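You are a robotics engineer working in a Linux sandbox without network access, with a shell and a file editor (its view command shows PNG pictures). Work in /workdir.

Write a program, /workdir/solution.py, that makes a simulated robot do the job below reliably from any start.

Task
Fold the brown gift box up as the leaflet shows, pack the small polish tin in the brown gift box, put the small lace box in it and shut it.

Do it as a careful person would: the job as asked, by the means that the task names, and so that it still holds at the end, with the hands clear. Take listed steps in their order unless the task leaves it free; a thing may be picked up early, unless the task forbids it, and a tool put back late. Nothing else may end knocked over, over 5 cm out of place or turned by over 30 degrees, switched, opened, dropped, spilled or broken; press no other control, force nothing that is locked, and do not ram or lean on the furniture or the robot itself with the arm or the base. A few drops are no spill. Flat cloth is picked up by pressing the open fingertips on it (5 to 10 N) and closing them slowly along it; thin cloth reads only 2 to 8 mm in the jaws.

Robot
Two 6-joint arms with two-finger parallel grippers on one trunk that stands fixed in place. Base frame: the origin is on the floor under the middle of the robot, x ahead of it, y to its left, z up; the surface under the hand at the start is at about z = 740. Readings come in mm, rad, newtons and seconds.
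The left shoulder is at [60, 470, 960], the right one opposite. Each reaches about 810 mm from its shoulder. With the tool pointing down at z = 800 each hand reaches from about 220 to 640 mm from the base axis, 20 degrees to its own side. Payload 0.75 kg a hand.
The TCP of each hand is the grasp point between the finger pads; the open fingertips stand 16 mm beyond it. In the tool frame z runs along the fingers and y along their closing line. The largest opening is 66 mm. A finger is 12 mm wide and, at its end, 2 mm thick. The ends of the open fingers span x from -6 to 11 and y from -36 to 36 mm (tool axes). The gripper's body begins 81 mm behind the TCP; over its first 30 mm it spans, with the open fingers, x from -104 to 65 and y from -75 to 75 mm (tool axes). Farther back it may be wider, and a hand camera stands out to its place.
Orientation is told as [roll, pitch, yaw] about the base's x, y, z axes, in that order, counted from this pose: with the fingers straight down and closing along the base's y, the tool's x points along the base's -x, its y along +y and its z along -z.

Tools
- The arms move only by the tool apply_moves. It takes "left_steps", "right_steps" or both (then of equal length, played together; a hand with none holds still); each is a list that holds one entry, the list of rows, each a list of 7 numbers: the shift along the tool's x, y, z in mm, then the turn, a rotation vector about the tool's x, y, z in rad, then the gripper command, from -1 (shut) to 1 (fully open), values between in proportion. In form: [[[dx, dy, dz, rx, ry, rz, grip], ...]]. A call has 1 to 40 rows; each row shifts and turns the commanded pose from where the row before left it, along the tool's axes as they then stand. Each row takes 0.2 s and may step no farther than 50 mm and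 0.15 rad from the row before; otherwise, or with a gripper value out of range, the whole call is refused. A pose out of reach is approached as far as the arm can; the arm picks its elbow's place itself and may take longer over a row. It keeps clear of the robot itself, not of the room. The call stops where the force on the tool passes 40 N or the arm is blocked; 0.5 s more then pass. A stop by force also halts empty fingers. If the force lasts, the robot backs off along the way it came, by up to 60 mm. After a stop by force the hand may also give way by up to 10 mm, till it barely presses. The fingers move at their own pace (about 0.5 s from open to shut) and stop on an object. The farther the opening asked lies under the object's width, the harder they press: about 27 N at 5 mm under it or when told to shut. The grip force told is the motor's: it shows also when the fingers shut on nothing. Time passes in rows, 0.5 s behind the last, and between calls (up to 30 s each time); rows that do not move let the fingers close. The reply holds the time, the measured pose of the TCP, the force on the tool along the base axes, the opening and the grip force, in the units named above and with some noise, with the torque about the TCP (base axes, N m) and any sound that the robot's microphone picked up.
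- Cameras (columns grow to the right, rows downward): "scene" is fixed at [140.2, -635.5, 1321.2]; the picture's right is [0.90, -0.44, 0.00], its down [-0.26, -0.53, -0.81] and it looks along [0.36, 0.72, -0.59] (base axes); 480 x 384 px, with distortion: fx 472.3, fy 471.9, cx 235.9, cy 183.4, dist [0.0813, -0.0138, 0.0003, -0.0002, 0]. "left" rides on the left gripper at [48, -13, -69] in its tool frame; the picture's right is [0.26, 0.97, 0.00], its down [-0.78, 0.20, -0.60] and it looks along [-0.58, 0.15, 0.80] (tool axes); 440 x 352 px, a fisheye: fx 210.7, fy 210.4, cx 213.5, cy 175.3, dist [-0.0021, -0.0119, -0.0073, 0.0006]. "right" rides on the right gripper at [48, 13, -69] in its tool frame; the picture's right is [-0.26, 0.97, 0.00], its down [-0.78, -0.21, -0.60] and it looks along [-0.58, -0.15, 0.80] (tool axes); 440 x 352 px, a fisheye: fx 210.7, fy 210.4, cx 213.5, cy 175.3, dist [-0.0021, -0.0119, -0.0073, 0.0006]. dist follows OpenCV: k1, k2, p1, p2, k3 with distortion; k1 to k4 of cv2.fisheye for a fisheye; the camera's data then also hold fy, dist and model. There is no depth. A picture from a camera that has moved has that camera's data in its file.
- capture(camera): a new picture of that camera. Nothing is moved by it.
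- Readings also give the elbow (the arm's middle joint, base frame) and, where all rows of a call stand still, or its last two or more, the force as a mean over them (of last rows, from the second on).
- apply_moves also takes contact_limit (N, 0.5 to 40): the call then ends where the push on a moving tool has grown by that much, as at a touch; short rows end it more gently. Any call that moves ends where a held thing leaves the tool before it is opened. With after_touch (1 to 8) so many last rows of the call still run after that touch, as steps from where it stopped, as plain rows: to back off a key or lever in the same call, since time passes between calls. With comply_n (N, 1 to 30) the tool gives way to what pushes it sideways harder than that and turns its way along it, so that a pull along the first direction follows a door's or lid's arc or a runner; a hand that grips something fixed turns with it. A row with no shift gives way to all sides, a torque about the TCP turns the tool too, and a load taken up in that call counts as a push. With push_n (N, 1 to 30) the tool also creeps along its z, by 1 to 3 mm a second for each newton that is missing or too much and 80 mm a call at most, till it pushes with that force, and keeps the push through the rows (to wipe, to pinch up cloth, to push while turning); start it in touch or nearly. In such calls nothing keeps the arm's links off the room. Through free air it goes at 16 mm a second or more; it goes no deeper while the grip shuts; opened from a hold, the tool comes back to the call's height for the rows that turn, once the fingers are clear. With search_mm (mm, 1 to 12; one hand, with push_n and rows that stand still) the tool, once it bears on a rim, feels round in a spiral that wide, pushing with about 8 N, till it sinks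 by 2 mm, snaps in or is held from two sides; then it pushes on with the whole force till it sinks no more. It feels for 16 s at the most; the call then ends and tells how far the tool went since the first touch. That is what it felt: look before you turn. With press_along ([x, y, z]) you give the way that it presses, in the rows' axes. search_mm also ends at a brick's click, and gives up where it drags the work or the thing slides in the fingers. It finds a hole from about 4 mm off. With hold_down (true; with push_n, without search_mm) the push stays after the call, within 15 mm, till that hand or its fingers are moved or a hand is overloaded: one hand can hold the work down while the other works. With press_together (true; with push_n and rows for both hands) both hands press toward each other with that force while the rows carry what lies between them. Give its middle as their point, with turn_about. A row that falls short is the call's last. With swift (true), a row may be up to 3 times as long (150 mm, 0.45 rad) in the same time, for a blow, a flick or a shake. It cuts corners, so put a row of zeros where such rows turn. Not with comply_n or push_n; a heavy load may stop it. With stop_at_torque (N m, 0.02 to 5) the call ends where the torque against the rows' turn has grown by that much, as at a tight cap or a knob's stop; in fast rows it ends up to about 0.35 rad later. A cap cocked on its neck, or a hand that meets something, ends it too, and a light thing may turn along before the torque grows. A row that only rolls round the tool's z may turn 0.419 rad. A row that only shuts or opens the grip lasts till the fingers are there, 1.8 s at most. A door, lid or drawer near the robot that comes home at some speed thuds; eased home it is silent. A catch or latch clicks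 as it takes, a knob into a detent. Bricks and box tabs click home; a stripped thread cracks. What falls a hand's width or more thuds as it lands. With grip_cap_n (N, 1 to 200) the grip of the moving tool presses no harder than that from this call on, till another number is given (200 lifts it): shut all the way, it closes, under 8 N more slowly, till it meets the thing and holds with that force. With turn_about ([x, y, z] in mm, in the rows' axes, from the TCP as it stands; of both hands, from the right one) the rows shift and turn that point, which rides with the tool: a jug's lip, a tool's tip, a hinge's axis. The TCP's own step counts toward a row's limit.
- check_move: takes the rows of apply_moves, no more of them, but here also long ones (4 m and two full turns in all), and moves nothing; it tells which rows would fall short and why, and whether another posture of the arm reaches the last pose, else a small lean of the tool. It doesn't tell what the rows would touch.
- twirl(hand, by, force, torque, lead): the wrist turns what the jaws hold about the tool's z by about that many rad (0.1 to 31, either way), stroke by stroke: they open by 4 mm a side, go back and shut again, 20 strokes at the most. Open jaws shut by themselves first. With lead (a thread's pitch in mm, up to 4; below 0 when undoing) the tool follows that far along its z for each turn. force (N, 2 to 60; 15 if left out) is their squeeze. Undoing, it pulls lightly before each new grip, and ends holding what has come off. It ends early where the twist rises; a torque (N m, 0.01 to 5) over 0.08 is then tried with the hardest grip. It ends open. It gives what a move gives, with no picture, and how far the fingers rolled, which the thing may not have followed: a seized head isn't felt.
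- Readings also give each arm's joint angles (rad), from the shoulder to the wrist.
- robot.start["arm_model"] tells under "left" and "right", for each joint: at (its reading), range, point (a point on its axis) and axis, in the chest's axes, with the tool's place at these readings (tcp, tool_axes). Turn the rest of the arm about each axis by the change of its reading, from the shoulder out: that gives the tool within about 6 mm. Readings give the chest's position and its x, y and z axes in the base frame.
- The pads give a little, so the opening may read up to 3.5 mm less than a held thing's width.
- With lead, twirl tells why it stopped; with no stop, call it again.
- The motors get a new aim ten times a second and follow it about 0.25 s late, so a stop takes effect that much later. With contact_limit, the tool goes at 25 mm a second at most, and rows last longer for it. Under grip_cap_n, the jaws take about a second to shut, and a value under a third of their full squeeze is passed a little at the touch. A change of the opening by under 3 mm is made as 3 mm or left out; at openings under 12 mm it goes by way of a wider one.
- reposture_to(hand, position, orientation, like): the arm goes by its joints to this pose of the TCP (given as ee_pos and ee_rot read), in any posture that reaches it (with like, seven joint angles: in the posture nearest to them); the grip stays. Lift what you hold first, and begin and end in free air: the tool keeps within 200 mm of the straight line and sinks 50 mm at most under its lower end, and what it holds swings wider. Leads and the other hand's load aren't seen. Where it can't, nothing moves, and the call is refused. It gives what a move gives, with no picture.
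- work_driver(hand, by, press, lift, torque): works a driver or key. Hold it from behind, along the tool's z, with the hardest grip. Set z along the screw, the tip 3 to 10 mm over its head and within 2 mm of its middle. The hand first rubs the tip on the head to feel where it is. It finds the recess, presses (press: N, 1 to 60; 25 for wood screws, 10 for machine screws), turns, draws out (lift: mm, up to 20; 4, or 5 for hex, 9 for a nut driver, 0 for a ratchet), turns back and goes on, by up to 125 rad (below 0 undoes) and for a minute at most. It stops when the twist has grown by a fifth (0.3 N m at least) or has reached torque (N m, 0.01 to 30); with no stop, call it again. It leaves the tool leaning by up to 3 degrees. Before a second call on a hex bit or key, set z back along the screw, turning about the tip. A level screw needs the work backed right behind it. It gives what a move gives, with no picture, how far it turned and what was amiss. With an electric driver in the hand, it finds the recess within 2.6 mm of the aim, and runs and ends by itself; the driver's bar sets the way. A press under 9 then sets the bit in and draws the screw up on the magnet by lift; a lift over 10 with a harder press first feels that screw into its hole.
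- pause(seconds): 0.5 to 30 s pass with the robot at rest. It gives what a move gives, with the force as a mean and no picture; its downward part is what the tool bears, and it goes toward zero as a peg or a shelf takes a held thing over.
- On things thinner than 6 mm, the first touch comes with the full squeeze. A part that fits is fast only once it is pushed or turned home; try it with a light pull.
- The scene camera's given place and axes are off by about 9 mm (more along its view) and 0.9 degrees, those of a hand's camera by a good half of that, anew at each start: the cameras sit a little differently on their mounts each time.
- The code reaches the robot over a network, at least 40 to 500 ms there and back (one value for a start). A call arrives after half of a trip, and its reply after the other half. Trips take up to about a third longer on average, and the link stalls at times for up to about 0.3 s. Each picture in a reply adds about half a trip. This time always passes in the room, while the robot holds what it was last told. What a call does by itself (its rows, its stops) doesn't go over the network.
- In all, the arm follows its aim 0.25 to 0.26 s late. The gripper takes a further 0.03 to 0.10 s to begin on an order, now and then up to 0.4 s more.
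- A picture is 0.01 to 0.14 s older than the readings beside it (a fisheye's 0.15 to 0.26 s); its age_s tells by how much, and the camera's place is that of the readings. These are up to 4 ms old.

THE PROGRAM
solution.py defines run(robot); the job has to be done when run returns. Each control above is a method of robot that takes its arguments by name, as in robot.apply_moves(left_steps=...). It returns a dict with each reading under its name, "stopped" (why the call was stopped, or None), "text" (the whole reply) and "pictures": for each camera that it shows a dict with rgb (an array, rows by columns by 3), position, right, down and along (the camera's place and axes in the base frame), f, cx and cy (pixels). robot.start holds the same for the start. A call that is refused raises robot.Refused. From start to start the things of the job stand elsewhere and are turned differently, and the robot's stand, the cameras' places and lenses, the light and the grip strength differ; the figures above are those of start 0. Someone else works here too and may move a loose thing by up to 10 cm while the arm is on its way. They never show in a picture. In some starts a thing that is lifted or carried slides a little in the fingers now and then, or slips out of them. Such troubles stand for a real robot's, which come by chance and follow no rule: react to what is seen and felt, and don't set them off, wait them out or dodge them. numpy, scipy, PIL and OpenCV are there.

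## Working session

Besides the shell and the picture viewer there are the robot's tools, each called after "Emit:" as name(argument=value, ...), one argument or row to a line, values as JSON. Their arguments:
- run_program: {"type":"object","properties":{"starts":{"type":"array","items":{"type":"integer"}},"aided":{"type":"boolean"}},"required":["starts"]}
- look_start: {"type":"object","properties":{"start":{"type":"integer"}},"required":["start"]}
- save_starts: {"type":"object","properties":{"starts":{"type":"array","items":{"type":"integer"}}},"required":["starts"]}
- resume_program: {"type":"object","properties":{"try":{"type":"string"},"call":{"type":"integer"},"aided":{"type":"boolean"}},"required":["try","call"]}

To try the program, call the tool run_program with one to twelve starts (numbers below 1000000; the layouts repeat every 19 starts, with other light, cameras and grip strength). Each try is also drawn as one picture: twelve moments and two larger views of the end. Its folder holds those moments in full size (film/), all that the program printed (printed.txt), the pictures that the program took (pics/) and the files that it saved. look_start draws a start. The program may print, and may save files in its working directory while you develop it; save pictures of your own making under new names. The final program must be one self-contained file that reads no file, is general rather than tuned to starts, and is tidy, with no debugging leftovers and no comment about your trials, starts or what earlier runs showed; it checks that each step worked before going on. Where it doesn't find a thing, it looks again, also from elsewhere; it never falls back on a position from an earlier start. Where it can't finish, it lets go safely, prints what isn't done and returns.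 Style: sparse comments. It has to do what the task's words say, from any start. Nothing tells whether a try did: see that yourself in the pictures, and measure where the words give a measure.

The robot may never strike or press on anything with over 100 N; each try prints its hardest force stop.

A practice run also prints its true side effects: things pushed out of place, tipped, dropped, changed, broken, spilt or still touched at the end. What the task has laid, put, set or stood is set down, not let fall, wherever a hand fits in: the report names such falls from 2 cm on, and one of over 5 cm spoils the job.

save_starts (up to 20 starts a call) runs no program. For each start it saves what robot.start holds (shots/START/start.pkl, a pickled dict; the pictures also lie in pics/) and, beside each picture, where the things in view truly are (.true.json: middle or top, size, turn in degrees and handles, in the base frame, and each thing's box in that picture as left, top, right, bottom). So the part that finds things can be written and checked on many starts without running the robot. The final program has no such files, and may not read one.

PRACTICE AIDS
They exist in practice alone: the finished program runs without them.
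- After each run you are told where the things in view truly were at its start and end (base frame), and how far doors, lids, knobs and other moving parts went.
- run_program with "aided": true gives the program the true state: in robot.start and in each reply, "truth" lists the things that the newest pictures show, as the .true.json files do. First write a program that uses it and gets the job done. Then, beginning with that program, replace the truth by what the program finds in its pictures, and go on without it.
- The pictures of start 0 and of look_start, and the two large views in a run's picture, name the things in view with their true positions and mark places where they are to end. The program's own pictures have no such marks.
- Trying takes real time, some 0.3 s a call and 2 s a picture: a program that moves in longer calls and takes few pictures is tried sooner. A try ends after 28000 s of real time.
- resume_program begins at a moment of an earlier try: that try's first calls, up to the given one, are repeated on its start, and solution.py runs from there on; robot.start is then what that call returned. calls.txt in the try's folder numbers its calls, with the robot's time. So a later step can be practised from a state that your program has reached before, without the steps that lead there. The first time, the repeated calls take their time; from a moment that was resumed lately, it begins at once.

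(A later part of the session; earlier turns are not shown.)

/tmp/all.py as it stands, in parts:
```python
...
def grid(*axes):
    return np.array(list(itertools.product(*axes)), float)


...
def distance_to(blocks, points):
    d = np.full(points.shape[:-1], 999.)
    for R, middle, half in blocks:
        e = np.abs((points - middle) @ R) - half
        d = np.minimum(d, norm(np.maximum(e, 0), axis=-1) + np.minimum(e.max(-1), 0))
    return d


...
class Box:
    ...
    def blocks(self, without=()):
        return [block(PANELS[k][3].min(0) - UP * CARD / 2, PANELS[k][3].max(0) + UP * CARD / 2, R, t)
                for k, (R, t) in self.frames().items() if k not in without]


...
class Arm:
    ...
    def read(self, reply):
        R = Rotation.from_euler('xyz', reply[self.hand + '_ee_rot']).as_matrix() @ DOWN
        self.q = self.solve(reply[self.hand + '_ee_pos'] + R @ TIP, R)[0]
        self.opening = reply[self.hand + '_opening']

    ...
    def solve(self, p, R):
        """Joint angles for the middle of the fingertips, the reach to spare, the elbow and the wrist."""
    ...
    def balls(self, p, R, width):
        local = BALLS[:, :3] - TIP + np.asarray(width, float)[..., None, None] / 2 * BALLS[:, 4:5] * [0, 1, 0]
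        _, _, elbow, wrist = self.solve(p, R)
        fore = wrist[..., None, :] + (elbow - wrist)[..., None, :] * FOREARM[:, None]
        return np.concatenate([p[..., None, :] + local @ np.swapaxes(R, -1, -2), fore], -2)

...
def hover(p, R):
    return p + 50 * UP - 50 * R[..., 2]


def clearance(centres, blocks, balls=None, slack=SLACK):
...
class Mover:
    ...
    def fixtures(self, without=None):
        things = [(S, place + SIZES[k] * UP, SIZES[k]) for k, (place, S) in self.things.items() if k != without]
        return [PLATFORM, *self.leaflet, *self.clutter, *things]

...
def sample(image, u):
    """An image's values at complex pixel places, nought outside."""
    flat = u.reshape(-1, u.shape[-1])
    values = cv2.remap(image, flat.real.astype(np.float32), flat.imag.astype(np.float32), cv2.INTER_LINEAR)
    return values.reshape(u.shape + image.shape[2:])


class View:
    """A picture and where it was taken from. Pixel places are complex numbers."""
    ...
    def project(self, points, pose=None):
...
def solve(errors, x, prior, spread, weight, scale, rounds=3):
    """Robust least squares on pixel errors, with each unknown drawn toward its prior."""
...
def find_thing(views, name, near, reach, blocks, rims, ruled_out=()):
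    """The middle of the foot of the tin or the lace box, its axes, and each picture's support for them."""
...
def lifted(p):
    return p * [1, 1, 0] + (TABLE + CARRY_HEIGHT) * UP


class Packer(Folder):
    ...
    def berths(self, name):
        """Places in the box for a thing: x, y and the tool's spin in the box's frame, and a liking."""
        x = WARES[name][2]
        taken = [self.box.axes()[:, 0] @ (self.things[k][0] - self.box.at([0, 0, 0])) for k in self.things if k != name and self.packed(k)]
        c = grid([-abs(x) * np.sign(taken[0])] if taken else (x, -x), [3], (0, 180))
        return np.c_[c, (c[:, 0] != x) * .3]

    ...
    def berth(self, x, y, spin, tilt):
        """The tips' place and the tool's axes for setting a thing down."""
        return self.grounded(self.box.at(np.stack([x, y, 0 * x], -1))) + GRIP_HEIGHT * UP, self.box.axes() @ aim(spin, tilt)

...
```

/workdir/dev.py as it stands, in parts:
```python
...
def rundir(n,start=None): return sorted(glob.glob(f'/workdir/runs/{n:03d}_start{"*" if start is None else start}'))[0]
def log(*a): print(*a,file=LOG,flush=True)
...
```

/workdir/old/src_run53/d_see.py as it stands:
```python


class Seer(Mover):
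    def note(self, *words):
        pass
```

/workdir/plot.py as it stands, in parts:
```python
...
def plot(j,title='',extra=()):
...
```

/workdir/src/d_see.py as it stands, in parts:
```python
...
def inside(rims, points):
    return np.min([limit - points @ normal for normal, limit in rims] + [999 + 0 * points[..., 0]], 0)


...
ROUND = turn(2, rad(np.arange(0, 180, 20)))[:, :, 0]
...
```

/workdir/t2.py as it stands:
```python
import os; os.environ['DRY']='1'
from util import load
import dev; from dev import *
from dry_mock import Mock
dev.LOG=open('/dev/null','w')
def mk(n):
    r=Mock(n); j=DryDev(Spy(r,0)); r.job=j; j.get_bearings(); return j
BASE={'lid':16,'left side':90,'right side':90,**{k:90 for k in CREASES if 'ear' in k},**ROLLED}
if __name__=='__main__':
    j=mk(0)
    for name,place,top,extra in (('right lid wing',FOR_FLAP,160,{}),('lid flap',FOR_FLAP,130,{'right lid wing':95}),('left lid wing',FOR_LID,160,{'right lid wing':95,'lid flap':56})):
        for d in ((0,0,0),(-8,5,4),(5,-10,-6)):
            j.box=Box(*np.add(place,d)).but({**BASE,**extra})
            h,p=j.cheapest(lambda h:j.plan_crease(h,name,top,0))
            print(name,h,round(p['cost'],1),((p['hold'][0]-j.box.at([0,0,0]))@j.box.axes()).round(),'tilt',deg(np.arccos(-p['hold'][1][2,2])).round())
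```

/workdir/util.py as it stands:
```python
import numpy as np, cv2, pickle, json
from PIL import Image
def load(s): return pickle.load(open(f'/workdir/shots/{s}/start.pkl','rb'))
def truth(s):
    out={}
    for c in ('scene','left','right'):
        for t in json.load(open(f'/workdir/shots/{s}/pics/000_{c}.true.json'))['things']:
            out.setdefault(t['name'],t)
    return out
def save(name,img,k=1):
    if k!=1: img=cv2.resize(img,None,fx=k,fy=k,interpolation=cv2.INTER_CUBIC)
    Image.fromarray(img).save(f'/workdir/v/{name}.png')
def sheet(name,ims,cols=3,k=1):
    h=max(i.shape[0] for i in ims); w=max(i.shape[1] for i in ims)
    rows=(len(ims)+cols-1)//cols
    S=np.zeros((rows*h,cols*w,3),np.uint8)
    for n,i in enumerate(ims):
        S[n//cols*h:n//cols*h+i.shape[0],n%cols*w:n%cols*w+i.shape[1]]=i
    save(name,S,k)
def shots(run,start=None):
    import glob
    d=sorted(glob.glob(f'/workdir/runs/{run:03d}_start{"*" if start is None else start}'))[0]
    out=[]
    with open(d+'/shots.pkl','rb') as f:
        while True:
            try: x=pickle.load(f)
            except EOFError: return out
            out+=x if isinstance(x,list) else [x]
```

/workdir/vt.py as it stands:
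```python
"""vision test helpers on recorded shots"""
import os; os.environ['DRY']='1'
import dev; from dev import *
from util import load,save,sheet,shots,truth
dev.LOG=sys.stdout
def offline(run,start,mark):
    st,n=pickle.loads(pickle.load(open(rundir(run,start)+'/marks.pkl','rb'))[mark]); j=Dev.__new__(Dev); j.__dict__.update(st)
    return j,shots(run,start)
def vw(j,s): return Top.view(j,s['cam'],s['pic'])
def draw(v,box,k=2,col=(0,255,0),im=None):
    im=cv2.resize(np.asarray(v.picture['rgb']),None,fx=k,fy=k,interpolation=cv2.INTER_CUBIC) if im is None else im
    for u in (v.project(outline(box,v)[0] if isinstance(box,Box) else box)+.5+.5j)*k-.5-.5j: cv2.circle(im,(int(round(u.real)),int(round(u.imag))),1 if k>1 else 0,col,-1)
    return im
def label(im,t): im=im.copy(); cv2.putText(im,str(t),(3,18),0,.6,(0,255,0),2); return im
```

```bash
cd /workdir && grep -v " fit \| held\| top " runs/066_start27/log.txt | cut -c1-170 | head -110
```

```text
== finding the things call 0 t=0 cpu=1
38 calibrated 16 (array([ 0.6,  0.2,  0. , -1.7, -0.5,  4.4]), array([ 4.3,  1.7, -3.3])) (array([ 0.2, -0. ,  0.1, -0.5, -0.4,  1.9]), array([ 3.2,  3. , -7.7])) | x=418
38 locate lace box [620.2 -70.  740. ] [0.98, 0.98, 0.98] | #15 true [620. -71. 749.] yaw -119.0
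38 locate tin [804.2  21.  740. ] [0.02, 0.28, 0.82] | #15 true [519.   5. 749.] yaw -115.0
40 locate tin [804.2  21.  740. ] [0.02, 0.28, 0.82] Le[ 3  0 -2] | #16 true [519.   5. 749.] yaw -115.0
42 locate tin [524.2   5.  740. ] [0.1, 0.2, 0.59] | #17 true [519.   5. 749.] yaw -115.0
44 locate tin [521.2   8.  740. ] [0.15, 0.59, 0.76] Le[ 2 -2 -3] | #18 true [519.   5. 749.] yaw -115.0
46 locate tin [523.2   6.  740. ] [0.59, 0.7, 0.76] | #19 true [519.   5. 749.] yaw -115.0
46 scene [ 550. -514.  746.] [225, -305] 10 | 
== making room call 46 t=0 cpu=91
46 tin right 9.2 [-90. 320. 150.  24.] | 
46 TROUBLE no clear way for the right hand | 
56 locate tin [523.2   6.  740. ] [0.0] Le[0 0 6] | #21 true [519.   5. 749.] yaw -115.0
58 locate tin [520.2   5.  740. ] [0.76] | #22 true [519.   5. 749.] yaw -115.0
60 locate tin [522.2   7.  740. ] [0.65, 0.76] | #23 true [519.   5. 749.] yaw -115.0
60 tin right 9.2 [-90. 320. 150.  24.] | 
62 spot tin [522.2   6.  740. ] 0.67 Le[3 0 2] | #24 true [519.   5. 749.] yaw -115.0
65 gripped 52.2 Le[ 3 -1  4] | 
72 set down 52.2 Le[ 3 -1  7] | 
75 spot tin [ 300.4 -546.3  740. ] 0.64 Le[ 3 -1  7] | #27 true [ 299. -544.  749.] yaw 139.0
79 lace box right 20.2 [-200. -160.  210.   40.] | 
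81 spot lace box [619.2 -70.  740. ] 0.97 | #30 true [620. -71. 749.] yaw -119.0
86 gripped 41.1 Le[-1  4  0] | 
94 set down 41.1 Le[-2  4 -2] | 
97 spot lace box [ 674.1 -230.7  740. ] 0.98 Le[-1  4 -2] | #33 true [ 674. -230.  749.] yaw 174.0
== raising the lid call 101 t=0 cpu=100
101 ease 41.0 Le[ 0  2 -4] | 
101 push right [ 497. -135.] 7.8 Le[ 0  2 -4] | 
105 down Le[ 1  2 -7] Re[-3 -6  1] |  Fr=33@105
106 pushed Le[ 2  2 -7] Re[-3 -1  3] | x=497 y=-135
112 ease 5.4 | 
112 do lift_lid right 4.2 | 
120 table 0.4 Le[ 4 -1  0] | 
121 TROUBLE stopped in row 6 (right hand): the force on the tool passed its limit at 40 N (the readings are from after the | 
136 do lift_lid right 4.1 | 
145 table 0.3 Le[ 7 -2  0] | 
146 touch [-4.  -2.7  1. ] Le[ 7 -2  0] Re[-4 -3  1] | 
== folding up the left side call 153 t=0 cpu=125
153 search 1 [451. -81. 129.] 4.9 Re[ 1  2 -3] | 
153 shift right [451. -81. 129.] 2.5 Re[ 1  2 -3] | 
162 do crease right 1.9 Re[ 1 -3  3] | 
== folding up the right side call 189 t=0 cpu=136
189 do crease left 1.8 | 
== making more room call 215 t=0 cpu=157
215 lace box right 8.6 [-190.  370.  240.  -24.] | 
217 spot lace box [ 674.1 -230.7  740. ] 0.98 Le[-2  1  5] Re[-5  2  0] | #54 true [ 674. -230.  749.] yaw 174.0
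222 gripped 41.4 Le[-2  1  7] | 
231 set down 41.4 Le[-1  0  9] Re[-2 -2  3] | 
234 spot lace box [ 262.3 -458.4  740. ] 0.98 Le[-1  0 10] | #57 true [ 263. -458.  749.] yaw 7.0
== folding in the right front ear call 238 t=0 cpu=160
238 do fold_ear left 3.6 | 
== folding in the left back ear call 253 t=0 cpu=168
253 do fold_ear right 1.5 Le[ 0 -2 -3] | 
== folding in the left front ear call 268 t=0 cpu=174
268 search 66 [ 477. -125.   95.] 7.7 | 
268 shift right [ 477. -125.   95.] 0.0 | 
277 do fold_ear right 1.9 | 
== folding in the right back ear call 292 t=0 cpu=185
292 search 1 [484. -49. 191.] 6.5 | 
292 shift right [484. -49. 191.] 0.5 | 
302 do fold_ear right 1.1 Le[ 1 -2 -3] | 
== folding up the front wall call 317 t=0 cpu=192
317 do crease left 1.2 | 
== rolling the inner wall over call 342 t=0 cpu=206
342 search 290 [ 415. -118.  146.] 11.3 Le[-1 -1  5] | 
342 shift right [ 415. -118.  146.] 0.0 Le[-1 -1  5] | 
352 search 61 None 4.4 | 
352 do roll left 5.9 | 
358 over Le[2 3 0] | fw=90 wt=74 iw=13
359 down Le[-2 -2  4] Re[2 3 0] | wt=98 iw=61 lfe=90
361 pinched 8.5 Le[ 4 -2 -5] Re[2 4 0] | wt=70 iw=110
361 rocked 8.5 Le[ 4 -2 -5] Re[2 4 0] | 
362 level 8.1 Le[ 4 -2 -4] Re[2 4 0] | 
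370 seat 9.2 Re[-2  4 -3] | x=416 y=-125 z=5 roll=-3 wt=95 iw=86 rlw=-2 heard: click, click
371 seated Re[ 1  4 -4] | z=0 roll=-0
== folding the right lid wing call 378 t=0 cpu=738
378 search 106 [514. -79. 129.] 7.8 Re[-2  6 -8] | 
378 shift right [514. -79. 129.] 0.5 Re[-2  6 -8] | 
387 do crease left 2.0 Le[ 3  0 -3] Re[-3  5 -9] | 
== folding the lid flap call 409 t=0 cpu=846
409 search 90 [536. -21. 122.] 7.7 Re[-1  4 -7] | 
409 shift right [536. -21. 122.] 0.8 Re[-1  4 -7] | 
418 do crease right 2.8 Re[-3  4 -8] | 
== folding the left lid wing call 438 t=0 cpu=899
438 do crease right 2.2 Re[ 3  2 -5] | 
== raising the back wall call 461 t=0 cpu=904
461 search 134 [511. -21. 127.] 8.2 Re[-2  4 -5] | 
461 shift right [511. -21. 127.] 0.9 Re[-2  4 -5] | 
470 do raise_back left 3.2 Re[ 0  8 -7] | 
480 lid Le[-4  1 -2] Re[2 6 0] | x=511 y=25 yaw=147 z=-20 roll=14 bw=49 lid=34 ls=91
484 free Re[-2  3 -1] | x=518 y=-4 yaw=139 z=-17 rock=63 bw=45 lid=15 lfe=90
== packing the tin call 491 t=0 cpu=942
491 search 143 [473. -69. 125.] 5.5 Re[-1  4 -7] | 
491 shift right [473. -69. 125.] 0.7 Re[-1  4 -7] | 
500 tin right 2.1 [-40.   3. 180.   0.] Re[ 0  9 -7] | 
502 spot tin [ 299.4 -544.3  740. ] 0.93 Re[ 5 -1 -5] | #97 true [ 299. -544.  749.] yaw 139.0
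507 gripped 52.2 Re[ 3  3 -1] | 
516 set down 52.2 | 
519 spot tin [491.5 -95.2 742.8] 0.96 Le[-1  3 -2] | #100 true [491. -95. 752.] yaw -163.0
== packing the lace box call 523 t=0 cpu=968
523 INSIST neither hand gets there Re[-2  5 -6] | 
Traceback (most recent call last):
  File "/tmp/all.py", line 2054, in insist
    step(*details)
    ~~~~^^^^^^^^^^
  File "/tmp/all.py", line 1988, in pack
    self.transfer(name, self.berths, self.packed)
    ~~~~~~~~~~~~~^^^^^^^^^^^^^^^^^^^^^^^^^^^^^^^^
  File "/tmp/all.py", line 2007, in transfer
    hand, plan = self.cheapest(self.plan_carry, [name], [berths(name)])
```

```bash
cd /workdir && cat > t.py <<'E'
from vt import *
ims=[]
for st,idx,p in((35,(19,22,26),(443,7)),(46,(17,18,52),(518,10)),(54,(19,20,21),(446,9))):
    M=pickle.load(open(rundir(66,st)+'/marks.pkl','rb')); j,S=offline(66,st,list(M)[-1])
    for i in idx:
        j.errors=S[i]['errors']; v=vw(j,S[i]); im=np.asarray(v.picture['rgb']).copy(); im[v.robot]=im[v.robot]//2+(60,0,60)
        q,R,(sc,)=find_thing([v],'tin',np.r_[p,740.],14,[],[]) if 0 else (0,0,(0,))
        ims.append(label(draw(v,np.r_[SHAPES['tin'][0],-SHAPES['tin'][0]]+[*p,759],1,im=im),f'{st} {i}'))
sheet('a',ims,3,1)
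E
python3 t.py; cat plot.py | head -30
```

```text
from t2 import *
from util import sheet,save
def px(p): return np.int32(np.round(np.stack([(600-p[...,1])*.45,(950-p[...,0])*.45],-1)))
def plot(j,title='',extra=()):
    im=np.full((430,590,3),255,np.uint8)
    P=grid(range(0,950,4),range(-700,600,4),[740])
    for u in px(P[inside(j.rims,P)>0]): im[max(u[1]-1,0):u[1]+1,max(u[0]-1,0):u[0]+1]=(235,215,190)
    for R,m,h in j.fixtures():
        c=grid((-1,1),(-1,1),(-1,1))*h@R.T+m; cv2.polylines(im,[cv2.convexHull(px(c))],True,(90,90,90),1)
    for k,(R,t) in j.box.frames().items(): cv2.polylines(im,[px(PANELS[k][3]@R.T+t)],True,(200,0,0) if k=='base' else (150,90,20),1)
    for a in j.arm.values(): cv2.circle(im,tuple(map(int,px(a.shoulder))),int(598*.45),(0,160,255),1); cv2.circle(im,tuple(map(int,px(a.shoulder))),4,(0,0,0),-1)
    for b in extra:
        for u in px(np.reshape(b,(-1,3))): cv2.circle(im,tuple(map(int,u)),2,(0,150,0),-1)
    cv2.putText(im,title,(3,14),0,.5,(0,0,0),1); return im
if __name__=='__main__':
    ims=[]
    for n in (8,16):
        j=mk(n); places=FLOOR_PLAN[::2,::2].reshape(-1,3)
        room=np.minimum(distance_to(j.box.blocks()+j.fixtures('tin'),places),inside(j.rims,places))
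        ims.append(plot(j,str(n),[places[(room>38)&(norm(places-j.arm['right'].shoulder,axis=1)<640)]]))
    sheet('a',ims,2,1)
```

View /workdir/v/a.png

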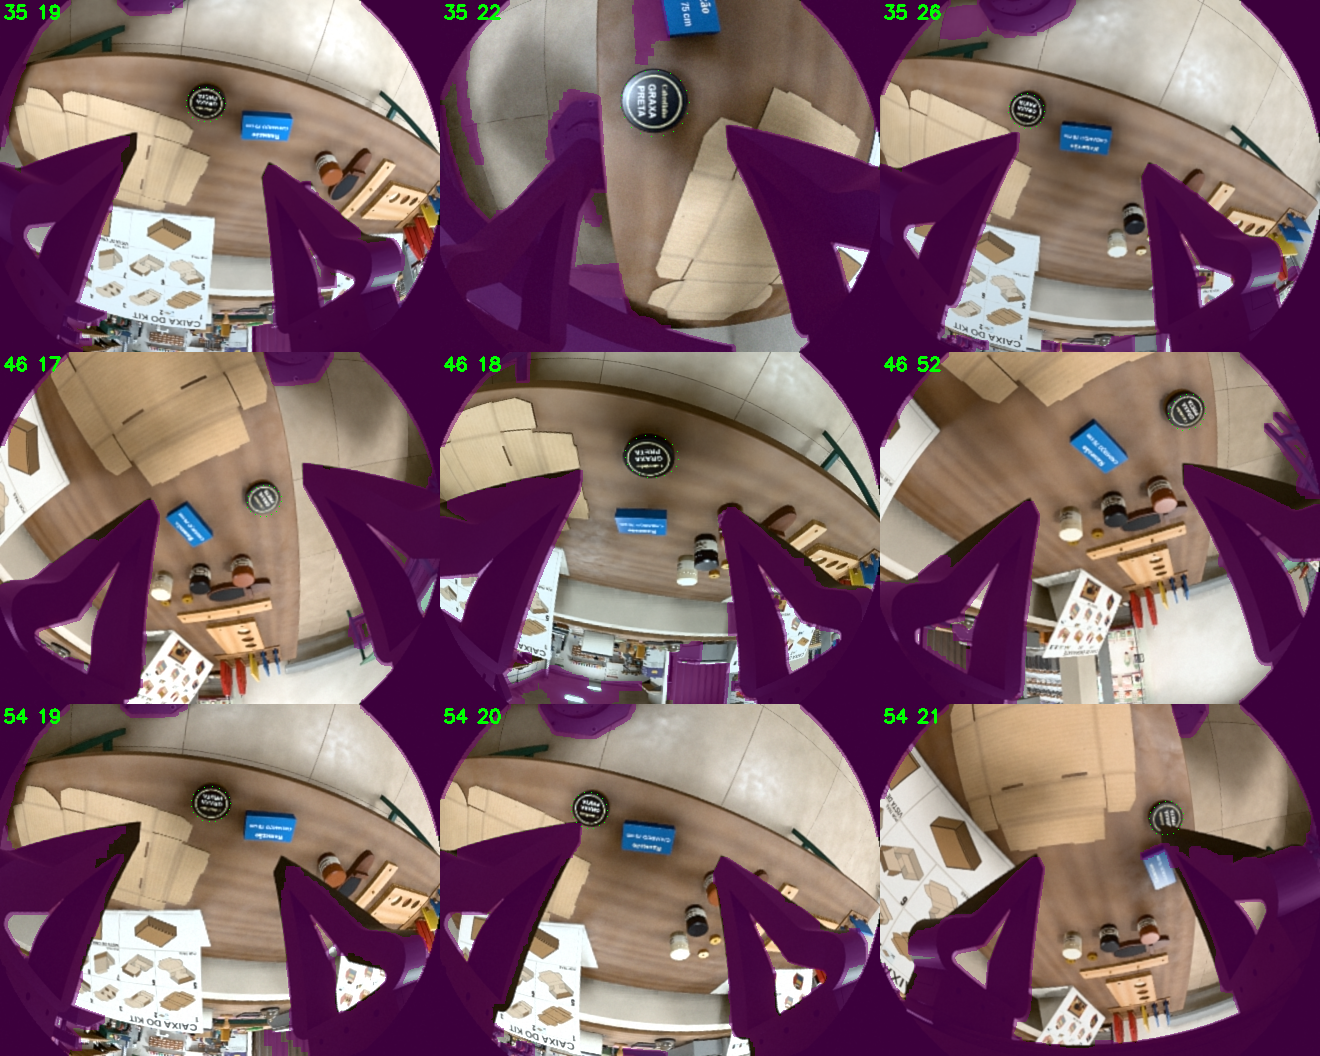

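```bash
cd /workdir && cat > t.py <<'E'
from vt import *
import glob,re
data=[]
for d in sorted(glob.glob('runs/06[2-6]_start*')):
    run,start=map(int,re.findall(r'(\d+)_start(\d+)',d)[0])
    try: M=pickle.load(open(d+'/marks.pkl','rb')); j,S=offline(run,start,list(M)[-1])
    except Exception as e: continue
    if not hasattr(j,'rims') or len(M)<2:
        if start!=46: continue
        j,_=offline(66,27,'making room'); j2,_=offline(66,46,'finding the things'); j.mount=j2.mount; j.errors=S[20]['errors']
    L=open(d+'/log.txt').read()
    idx={int(m[2]):m[1] for m in re.finditer(r'\n\d+ (spot|locate) tin .*?#(\d+)',L)}
    for i,s in enumerate(S):
        if s['cam']=='scene' or not(i<16 or i in idx): continue
        if start==46 and i>34: continue
        t=[x for x in (s['truth'] or []) if x['name']=='small polish tin']
        v=vw(j,s); box=j.box.but(s['prior']) if i>15 else j.box.but(S[16]['prior'])
        data.append(dict(run=run,start=start,i=i,kind='cal' if i<16 else idx[i],pic=s['pic'],R=v.R,p=v.p,tin=np.array(t[0]['centre']) if t else None,box=box.v,leaflet=j.leaflet,rims=j.rims))
pickle.dump(data,open('v/tins.pkl','wb')); print(len(data),sum(d['tin'] is not None for d in data))
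ims=[]
for d in data:
    if d['tin'] is None or d['kind']=='cal' and d['i']%5: continue
    v=View(d['pic']); v.R,v.p=d['R'],d['p']
    g=grid(np.arange(-45,45,1.),np.arange(-45,45,1.),[10]).reshape(90,90,3)+d['tin']
    ims.append(np.uint8(sample(v.rgb,v.project(g))))
print(len(ims)); sheet('a',ims[:170],17,1)
E
python3 t.py
```

```text
598 598
298
```

View /workdir/v/a.png

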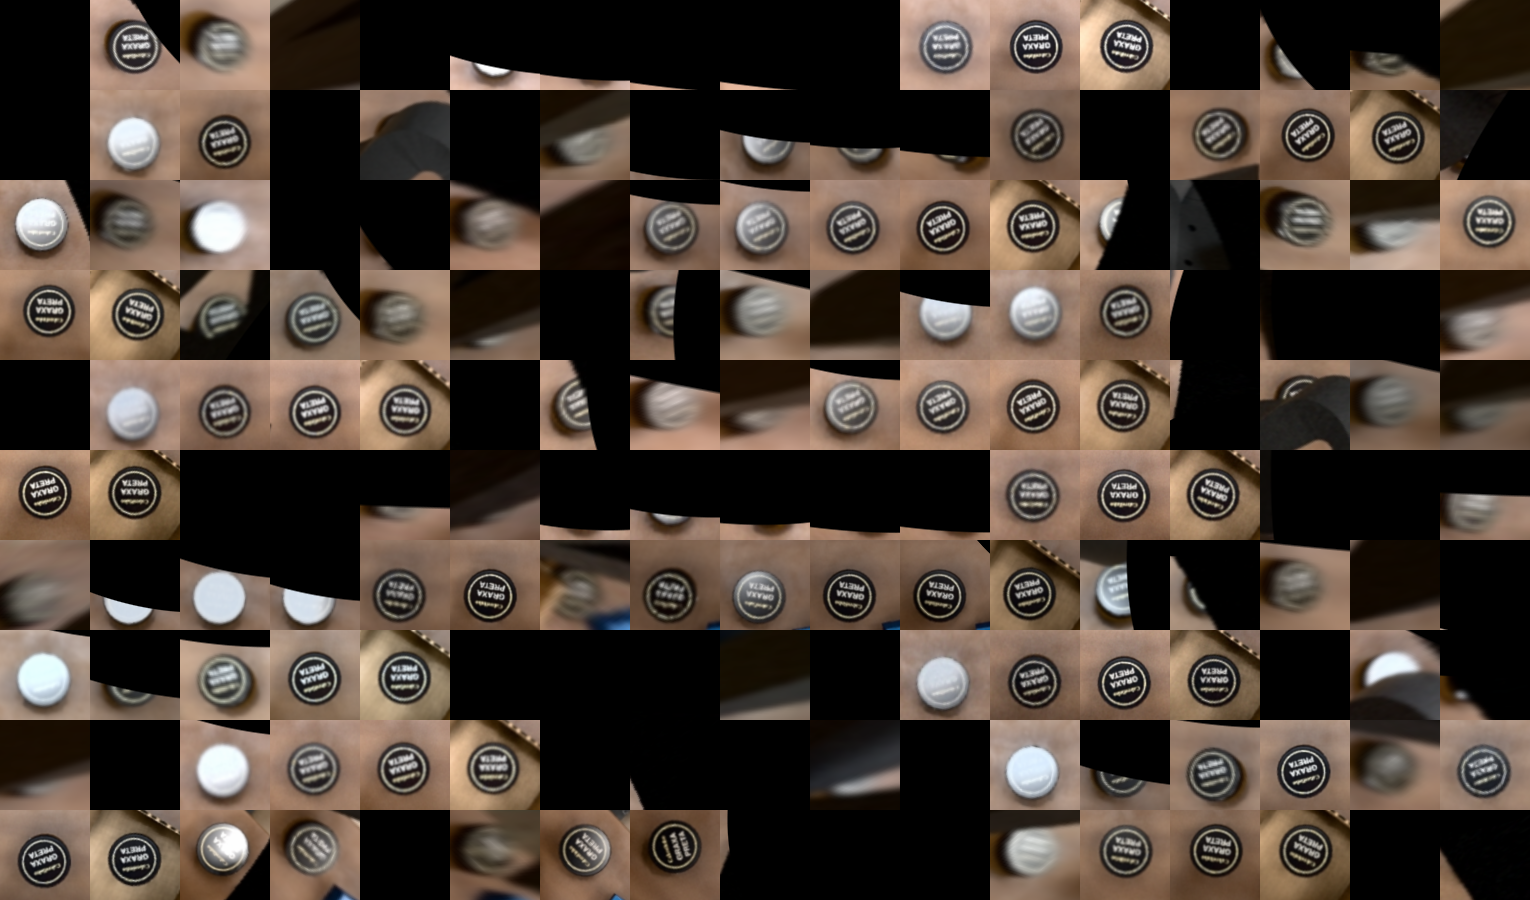

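```bash
cd /workdir && grep -n "^ROUND" src/d_see.py; cat > t.py <<'E'
from vt import *
data=pickle.load(open('v/tins.pkl','rb'))
rim=np.r_[ROUND,-ROUND]
def colour(v,mask,places,step,near):
    margin=np.clip(norm(v.p-near)/55,step+2,9)
    pts=places[:,None]+27*rim+((v.p-places)@rim.T<27)[...,None]*19*UP
    i,o=(sample(mask,v.project(pts+m*rim)) for m in(-margin,margin))
    return np.minimum(*np.split(np.tanh(np.nan_to_num(o-i)),2,1)).mean(1)
def ring(v,places,k=8,r=(18.5,21.7,25.2)):
    a,b,c=(sample(v.light,v.project(places[:,None]+x*rim+19*UP)) for x in r)
    return np.tanh(k*(b-np.maximum(a,c))).mean(1), np.tanh(k*(b-(a+c)/2)).mean(1)
def masks(v):
    R,G,B=np.moveaxis(v.rgb,-1,0); w=R-B; c=w/(R+B+40)
    f=lambda m:np.where(v.robot,np.nan,m).astype(np.float32)
    m1=np.interp(c,(-.5,-.25,.02,.2),(2.5,0,0,2.5)).astype(np.float32)
    m2=np.interp(w,(-90,-40,0,12,36,100),(2,0,0,1.1,2.2,3.5)).astype(np.float32)
    op=lambda m:cv2.morphologyEx(m,cv2.MORPH_OPEN,np.ones((5,5)))
    return dict(old=f(np.log(abs(w)/12+1)*1.6),m1=f(m1),m1o=f(op(m1)),m2=f(m2),m2o=f(op(m2)))
out=[]
for d in data[int(sys.argv[1])::2]:
    v=View(d['pic']); v.R,v.p=d['R'],d['p']; t=d['tin']*[1,1,0]+740*UP; box=Box(0,0,0).but(d['box']); blocks=d['leaflet']+box.blocks(['base'])
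    P=t+grid(*[np.arange(-13,14,1.)]*2,[0]); Q=t+grid(*[np.arange(-420,421,7.)]*2,[0]); Q=Q[(norm(Q-t,axis=1)>45)&(inside(d['rims'],Q)>-7)]
    Q=Q[distance_to(blocks,Q+(v.p-Q)*np.linspace(.02,.8,8)[:,None,None]).min(0)>18]
    r={}
    for k,m in masks(v).items():
        q=Q[colour(v,m,Q,7,t).argmax()]; F=q+grid(*[np.arange(-7,8,1.)]*2,[0])
        r[k]=colour(v,m,P,1,t).max(),colour(v,m,F,1,q).max()
    F=np.r_[F,Q]
    for k,a,b in zip(('ringmax','ringmean'),ring(v,P),ring(v,F)): r[k]=a.max(),b.max()
    out.append((d['run'],d['start'],d['i'],d['kind'],norm(v.p-t),r))
pickle.dump(out,open(f'v/o{sys.argv[1]}.pkl','wb'))
E
(OMP_NUM_THREADS=1 python3 t.py 0 &  OMP_NUM_THREADS=1 python3 t.py 1 ; wait); cat > t1.py <<'E'
import pickle,numpy as np
np.set_printoptions(precision=2,suppress=True,linewidth=200)
o=sum((pickle.load(open(f'v/o{i}.pkl','rb')) for i in(0,1)),[])
for kind in('spot','locate','cal'):
    x=[a for a in o if a[3]==kind]; print(kind,len(x))
    for k in x[0][5]:
        t,f=np.array([a[5][k] for a in x]).T
        print('  %8s'%k,'true',np.percentile(t,[0,5,10,25,50,75,90]),'false',np.percentile(f,[50,90,97,100]))
E
python3 t1.py
```

```text
344:ROUND = turn(2, rad(np.arange(0, 180, 20)))[:, :, 0]
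spot 46
       old true [0.49 0.61 0.67 0.87 0.92 0.94 0.95] false [0.22 0.53 0.7  0.77]
        m1 true [0.03 0.37 0.54 0.66 0.82 0.89 0.92] false [0.33 0.54 0.62 0.76]
       m1o true [0.03 0.38 0.54 0.68 0.83 0.9  0.92] false [0.35 0.54 0.61 0.75]
        m2 true [0.54 0.67 0.82 0.88 0.91 0.93 0.96] false [0.35 0.66 0.69 0.75]
       m2o true [0.54 0.66 0.85 0.88 0.92 0.95 0.96] false [0.35 0.63 0.68 0.72]
   ringmax true [0.86 0.95 0.99 1.   1.   1.   1.  ] false [0.03 0.06 0.1  0.14]
  ringmean true [0.96 0.99 1.   1.   1.   1.   1.  ] false [0.36 0.46 0.54 0.67]
locate 152
       old true [0.   0.   0.   0.   0.03 0.73 0.88] false [0.51 0.66 0.78 0.87]
        m1 true [0.   0.   0.   0.   0.   0.68 0.85] false [0.53 0.81 0.84 0.87]
       m1o true [0.   0.   0.   0.   0.   0.68 0.85] false [0.5  0.81 0.84 0.87]
        m2 true [0.   0.   0.   0.   0.05 0.75 0.88] false [0.54 0.66 0.79 0.91]
       m2o true [0.   0.   0.   0.   0.05 0.76 0.92] false [0.53 0.66 0.8  0.91]
   ringmax true [-0.2  -0.04 -0.01  0.    0.11  0.94  0.99] false [0.02 0.06 0.09 0.16]
  ringmean true [0.   0.   0.   0.06 0.52 0.99 1.  ] false [0.41 0.56 0.65 0.81]
cal 400
       old true [-0.17  0.    0.    0.    0.    0.13  0.37] false [0.15 0.56 0.63 0.82]
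        m1 true [-0.27 -0.02  0.    0.    0.    0.02  0.17] false [0.26 0.63 0.71 0.92]
       m1o true [-0.21 -0.01  0.    0.    0.    0.01  0.17] false [0.26 0.6  0.68 0.78]
        m2 true [-0.18  0.    0.    0.    0.    0.12  0.33] false [0.22 0.57 0.65 0.81]
       m2o true [-0.13  0.    0.    0.    0.    0.13  0.31] false [0.21 0.54 0.62 0.8 ]
   ringmax true [-0.24 -0.11 -0.08 -0.02  0.    0.05  0.52] false [0.01 0.05 0.07 0.17]
  ringmean true [0.   0.   0.   0.   0.19 0.39 0.69] false [0.31 0.39 0.46 0.54]
```

```bash
cd /workdir && cat > t.py <<'E'
from vt import *
from plot import plot
ims=[]
for m in('making room','making more room','packing the lace box'):
    j,_=offline(66,27,m); ims.append(plot(j,m))
print(j.things['lace box'][0],j.berths('lace box'),j.box.v)
arm=j.arm['right']; place,S=j.things['lace box']
for spin in(0,180):
  for tilt in(-16,-8,0,8,16):
    R=S@aim(spin,tilt); p=place+5*UP; W=np.array([hover(p,R),p,lifted(p)]); q,sp=arm.solve(W,R)[:2]
    o=[]
    for last in(0,180):
        e,D=j.berth(np.array(j.berths('lace box')[0,0]),np.array(3.),last,tilt); E=np.array([lifted(e),e,hover(e,D)+10*UP]); q2,s2=arm.solve(E,D)[:2]
        o+=[last,round(s2.min()),round(float(clearance(arm.balls(E,np.array([D]*3),48.),j.box.blocks(['base'])+j.fixtures('lace box')).min())),round(q2[1,5],1)]
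    print(spin,tilt,round(sp.min()),round(float(clearance(arm.balls(W,np.array([R]*3),66.),j.box.blocks(['base'])+j.fixtures('lace box')).min())),round(q[1,5],1),'|',*o)
j,_=offline(66,54,'making room'); ims.append(plot(j,'16'))
sheet('a',ims,2,1)
E
python3 t.py
```

```text
[ 262.3 -458.4  740. ] [[ 36.   3.   0.   0.]
 [ 36.   3. 180.   0.]] {'x': np.float64(476.73737324113574), 'y': np.float64(-59.80198074859135), 'yaw': np.float64(120.49902830020405), 'z': np.float64(-0.46747244594976073), 'rock': np.float64(-0.3067465109855742), 'roll': np.float64(-0.49028513013808467), 'front wall': np.float64(90.97489055597507), 'wall top': np.float64(95.60609897008531), 'inner wall': np.float64(83.14705752789247), 'back wall': np.float64(37.28853355239057), 'lid': np.float64(11.628677546790525), 'lid flap': np.float64(66.43412853208666), 'right side': np.float64(88.81755056259885), 'right front ear': np.float64(95.53531067330955), 'right back ear': np.float64(92.48241075982372), 'right lid wing': np.float64(99.35556838850633), 'left side': np.float64(88.53069310643842), 'left front ear': np.float64(96.2807149363397), 'left back ear': np.float64(91.72531997416161), 'left lid wing': np.float64(103.23391577243923)}
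0 -16 114 26 0.0 | 0 -57 9 1.2 180 18 10 -1.7
0 -8 63 27 0.0 | 0 -22 10 1.2 180 9 11 -1.8
0 0 7 17 0.0 | 0 -3 11 1.3 180 -2 11 -1.9
0 8 -54 5 0.1 | 0 7 11 1.3 180 -13 10 -1.9
0 16 -54 -6 3.1 | 0 16 11 1.5 180 -57 9 -2.0
180 -16 -46 -40 -0.1 | 0 -57 9 1.2 180 18 10 -1.7
180 -8 -59 -25 -3.0 | 0 -22 10 1.2 180 9 11 -1.8
180 0 -31 -13 -3.1 | 0 -3 11 1.3 180 -2 11 -1.9
180 8 -36 1 -3.1 | 0 7 11 1.3 180 -13 10 -1.9
180 16 -38 18 -3.1 | 0 16 11 1.5 180 -57 9 -2.0
```

View /workdir/v/a.png

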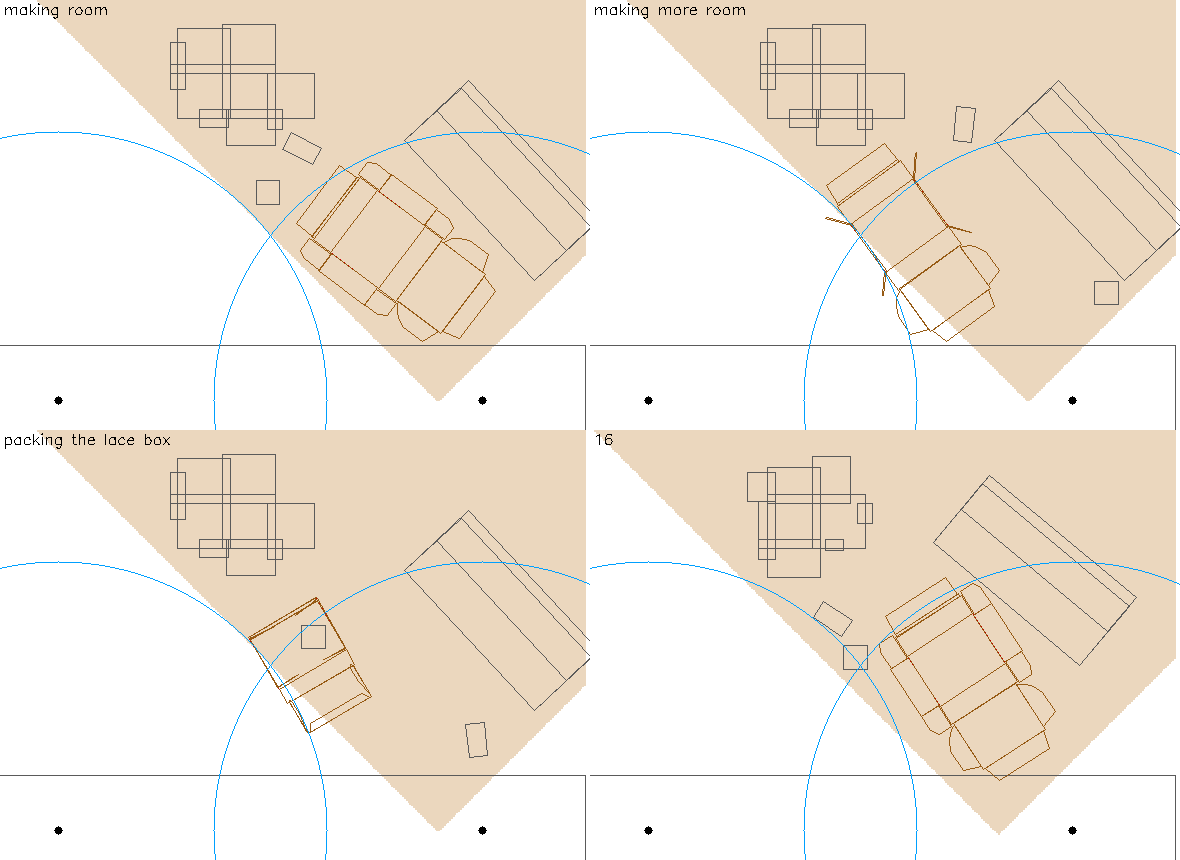

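```bash
cd /workdir && cat runs/066_start*/forces.txt | awk '$7>27{print $2,$3,$4,$5,"push",$6,"read",$7,$8}' | sort -k8,8n | tail -42 | column -c 200; echo; awk '$4<300{print $1,$2,$4,$6,$7,$8}' runs/066_start27/forces.txt | column -c 200
```

```text
bash: column: command not found
bash: column: command not found
```

```bash
cd /workdir && cat runs/066_start*/forces.txt | awk '$7>28{print substr($2,1,1),$4,"p"$6,"F"$7,$8}' | sort -k2,2n | paste -sd'|' | fold -w 220; echo; awk '$4<320{print $1,$4,"p"$6,"F"$7,$8}' runs/066_start27/forces.txt | paste -sd'|' | fold -w 220
```

```text
r 294 p6.0 F32.5 push|r 407 p18.0 F29.2 press|r 407 p18.2 F30.4 raise_back|l 507 p5.0 F29.1 crease|l 510 p5.0 F32.7 crease|l 570 p18.0 F32.3 press

71 207 p0.0 F2.7 set_down|72 208 p0.0 F9.3 set_down|73 208 p0.0 F1.4 set_down|74 210 p0.0 F8.8 set_down|103 291 p0.0 F4.2 push|104 291 p0.0 F3.8 trim|105 294 p6.0 F32.5 push|118 306 p0.0 F4.2 lift_lid|119 306 p0.0 F8.7 t
rim|120 306 p6.0 F27.1 lift_lid|121 314 p7.6 F9.3 lift_lid|122 314 p0.0 F4.8 retreat|123 314 p0.0 F5.7 retreat|142 297 p0.0 F3.9 lift_lid|143 297 p0.0 F9.8 trim|144 297 p0.0 F6.4 trim|145 297 p6.0 F26.2 lift_lid|146 304 
p7.6 F25.9 lift_lid|147 314 p7.0 F17.8 lift_lid|157 236 p0.0 F4.9 shift|158 227 p0.0 F9.6 shift|230 293 p0.0 F6.6 set_down|231 294 p0.0 F13.4 set_down|232 294 p0.0 F2.5 set_down|233 294 p0.0 F6.5 set_down|420 279 p0.0 F7
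.2 crease|421 279 p0.0 F6.9 trim|422 279 p0.0 F3.4 trim|423 308 p0.0 F8.3 crease|427 308 p2.0 F7.3 crease|428 312 p2.0 F11.9 crease|429 317 p2.0 F16.0 crease|432 302 p0.0 F10.0 crease|433 301 p0.0 F9.9 rise|503 252 p0.0 
F5.7 carry|504 252 p0.0 F5.9 trim|505 252 p0.0 F2.9 trim|506 251 p0.0 F5.6 carry|507 251 p0.0 F7.4 carry|509 255 p0.0 F3.3 carry
```

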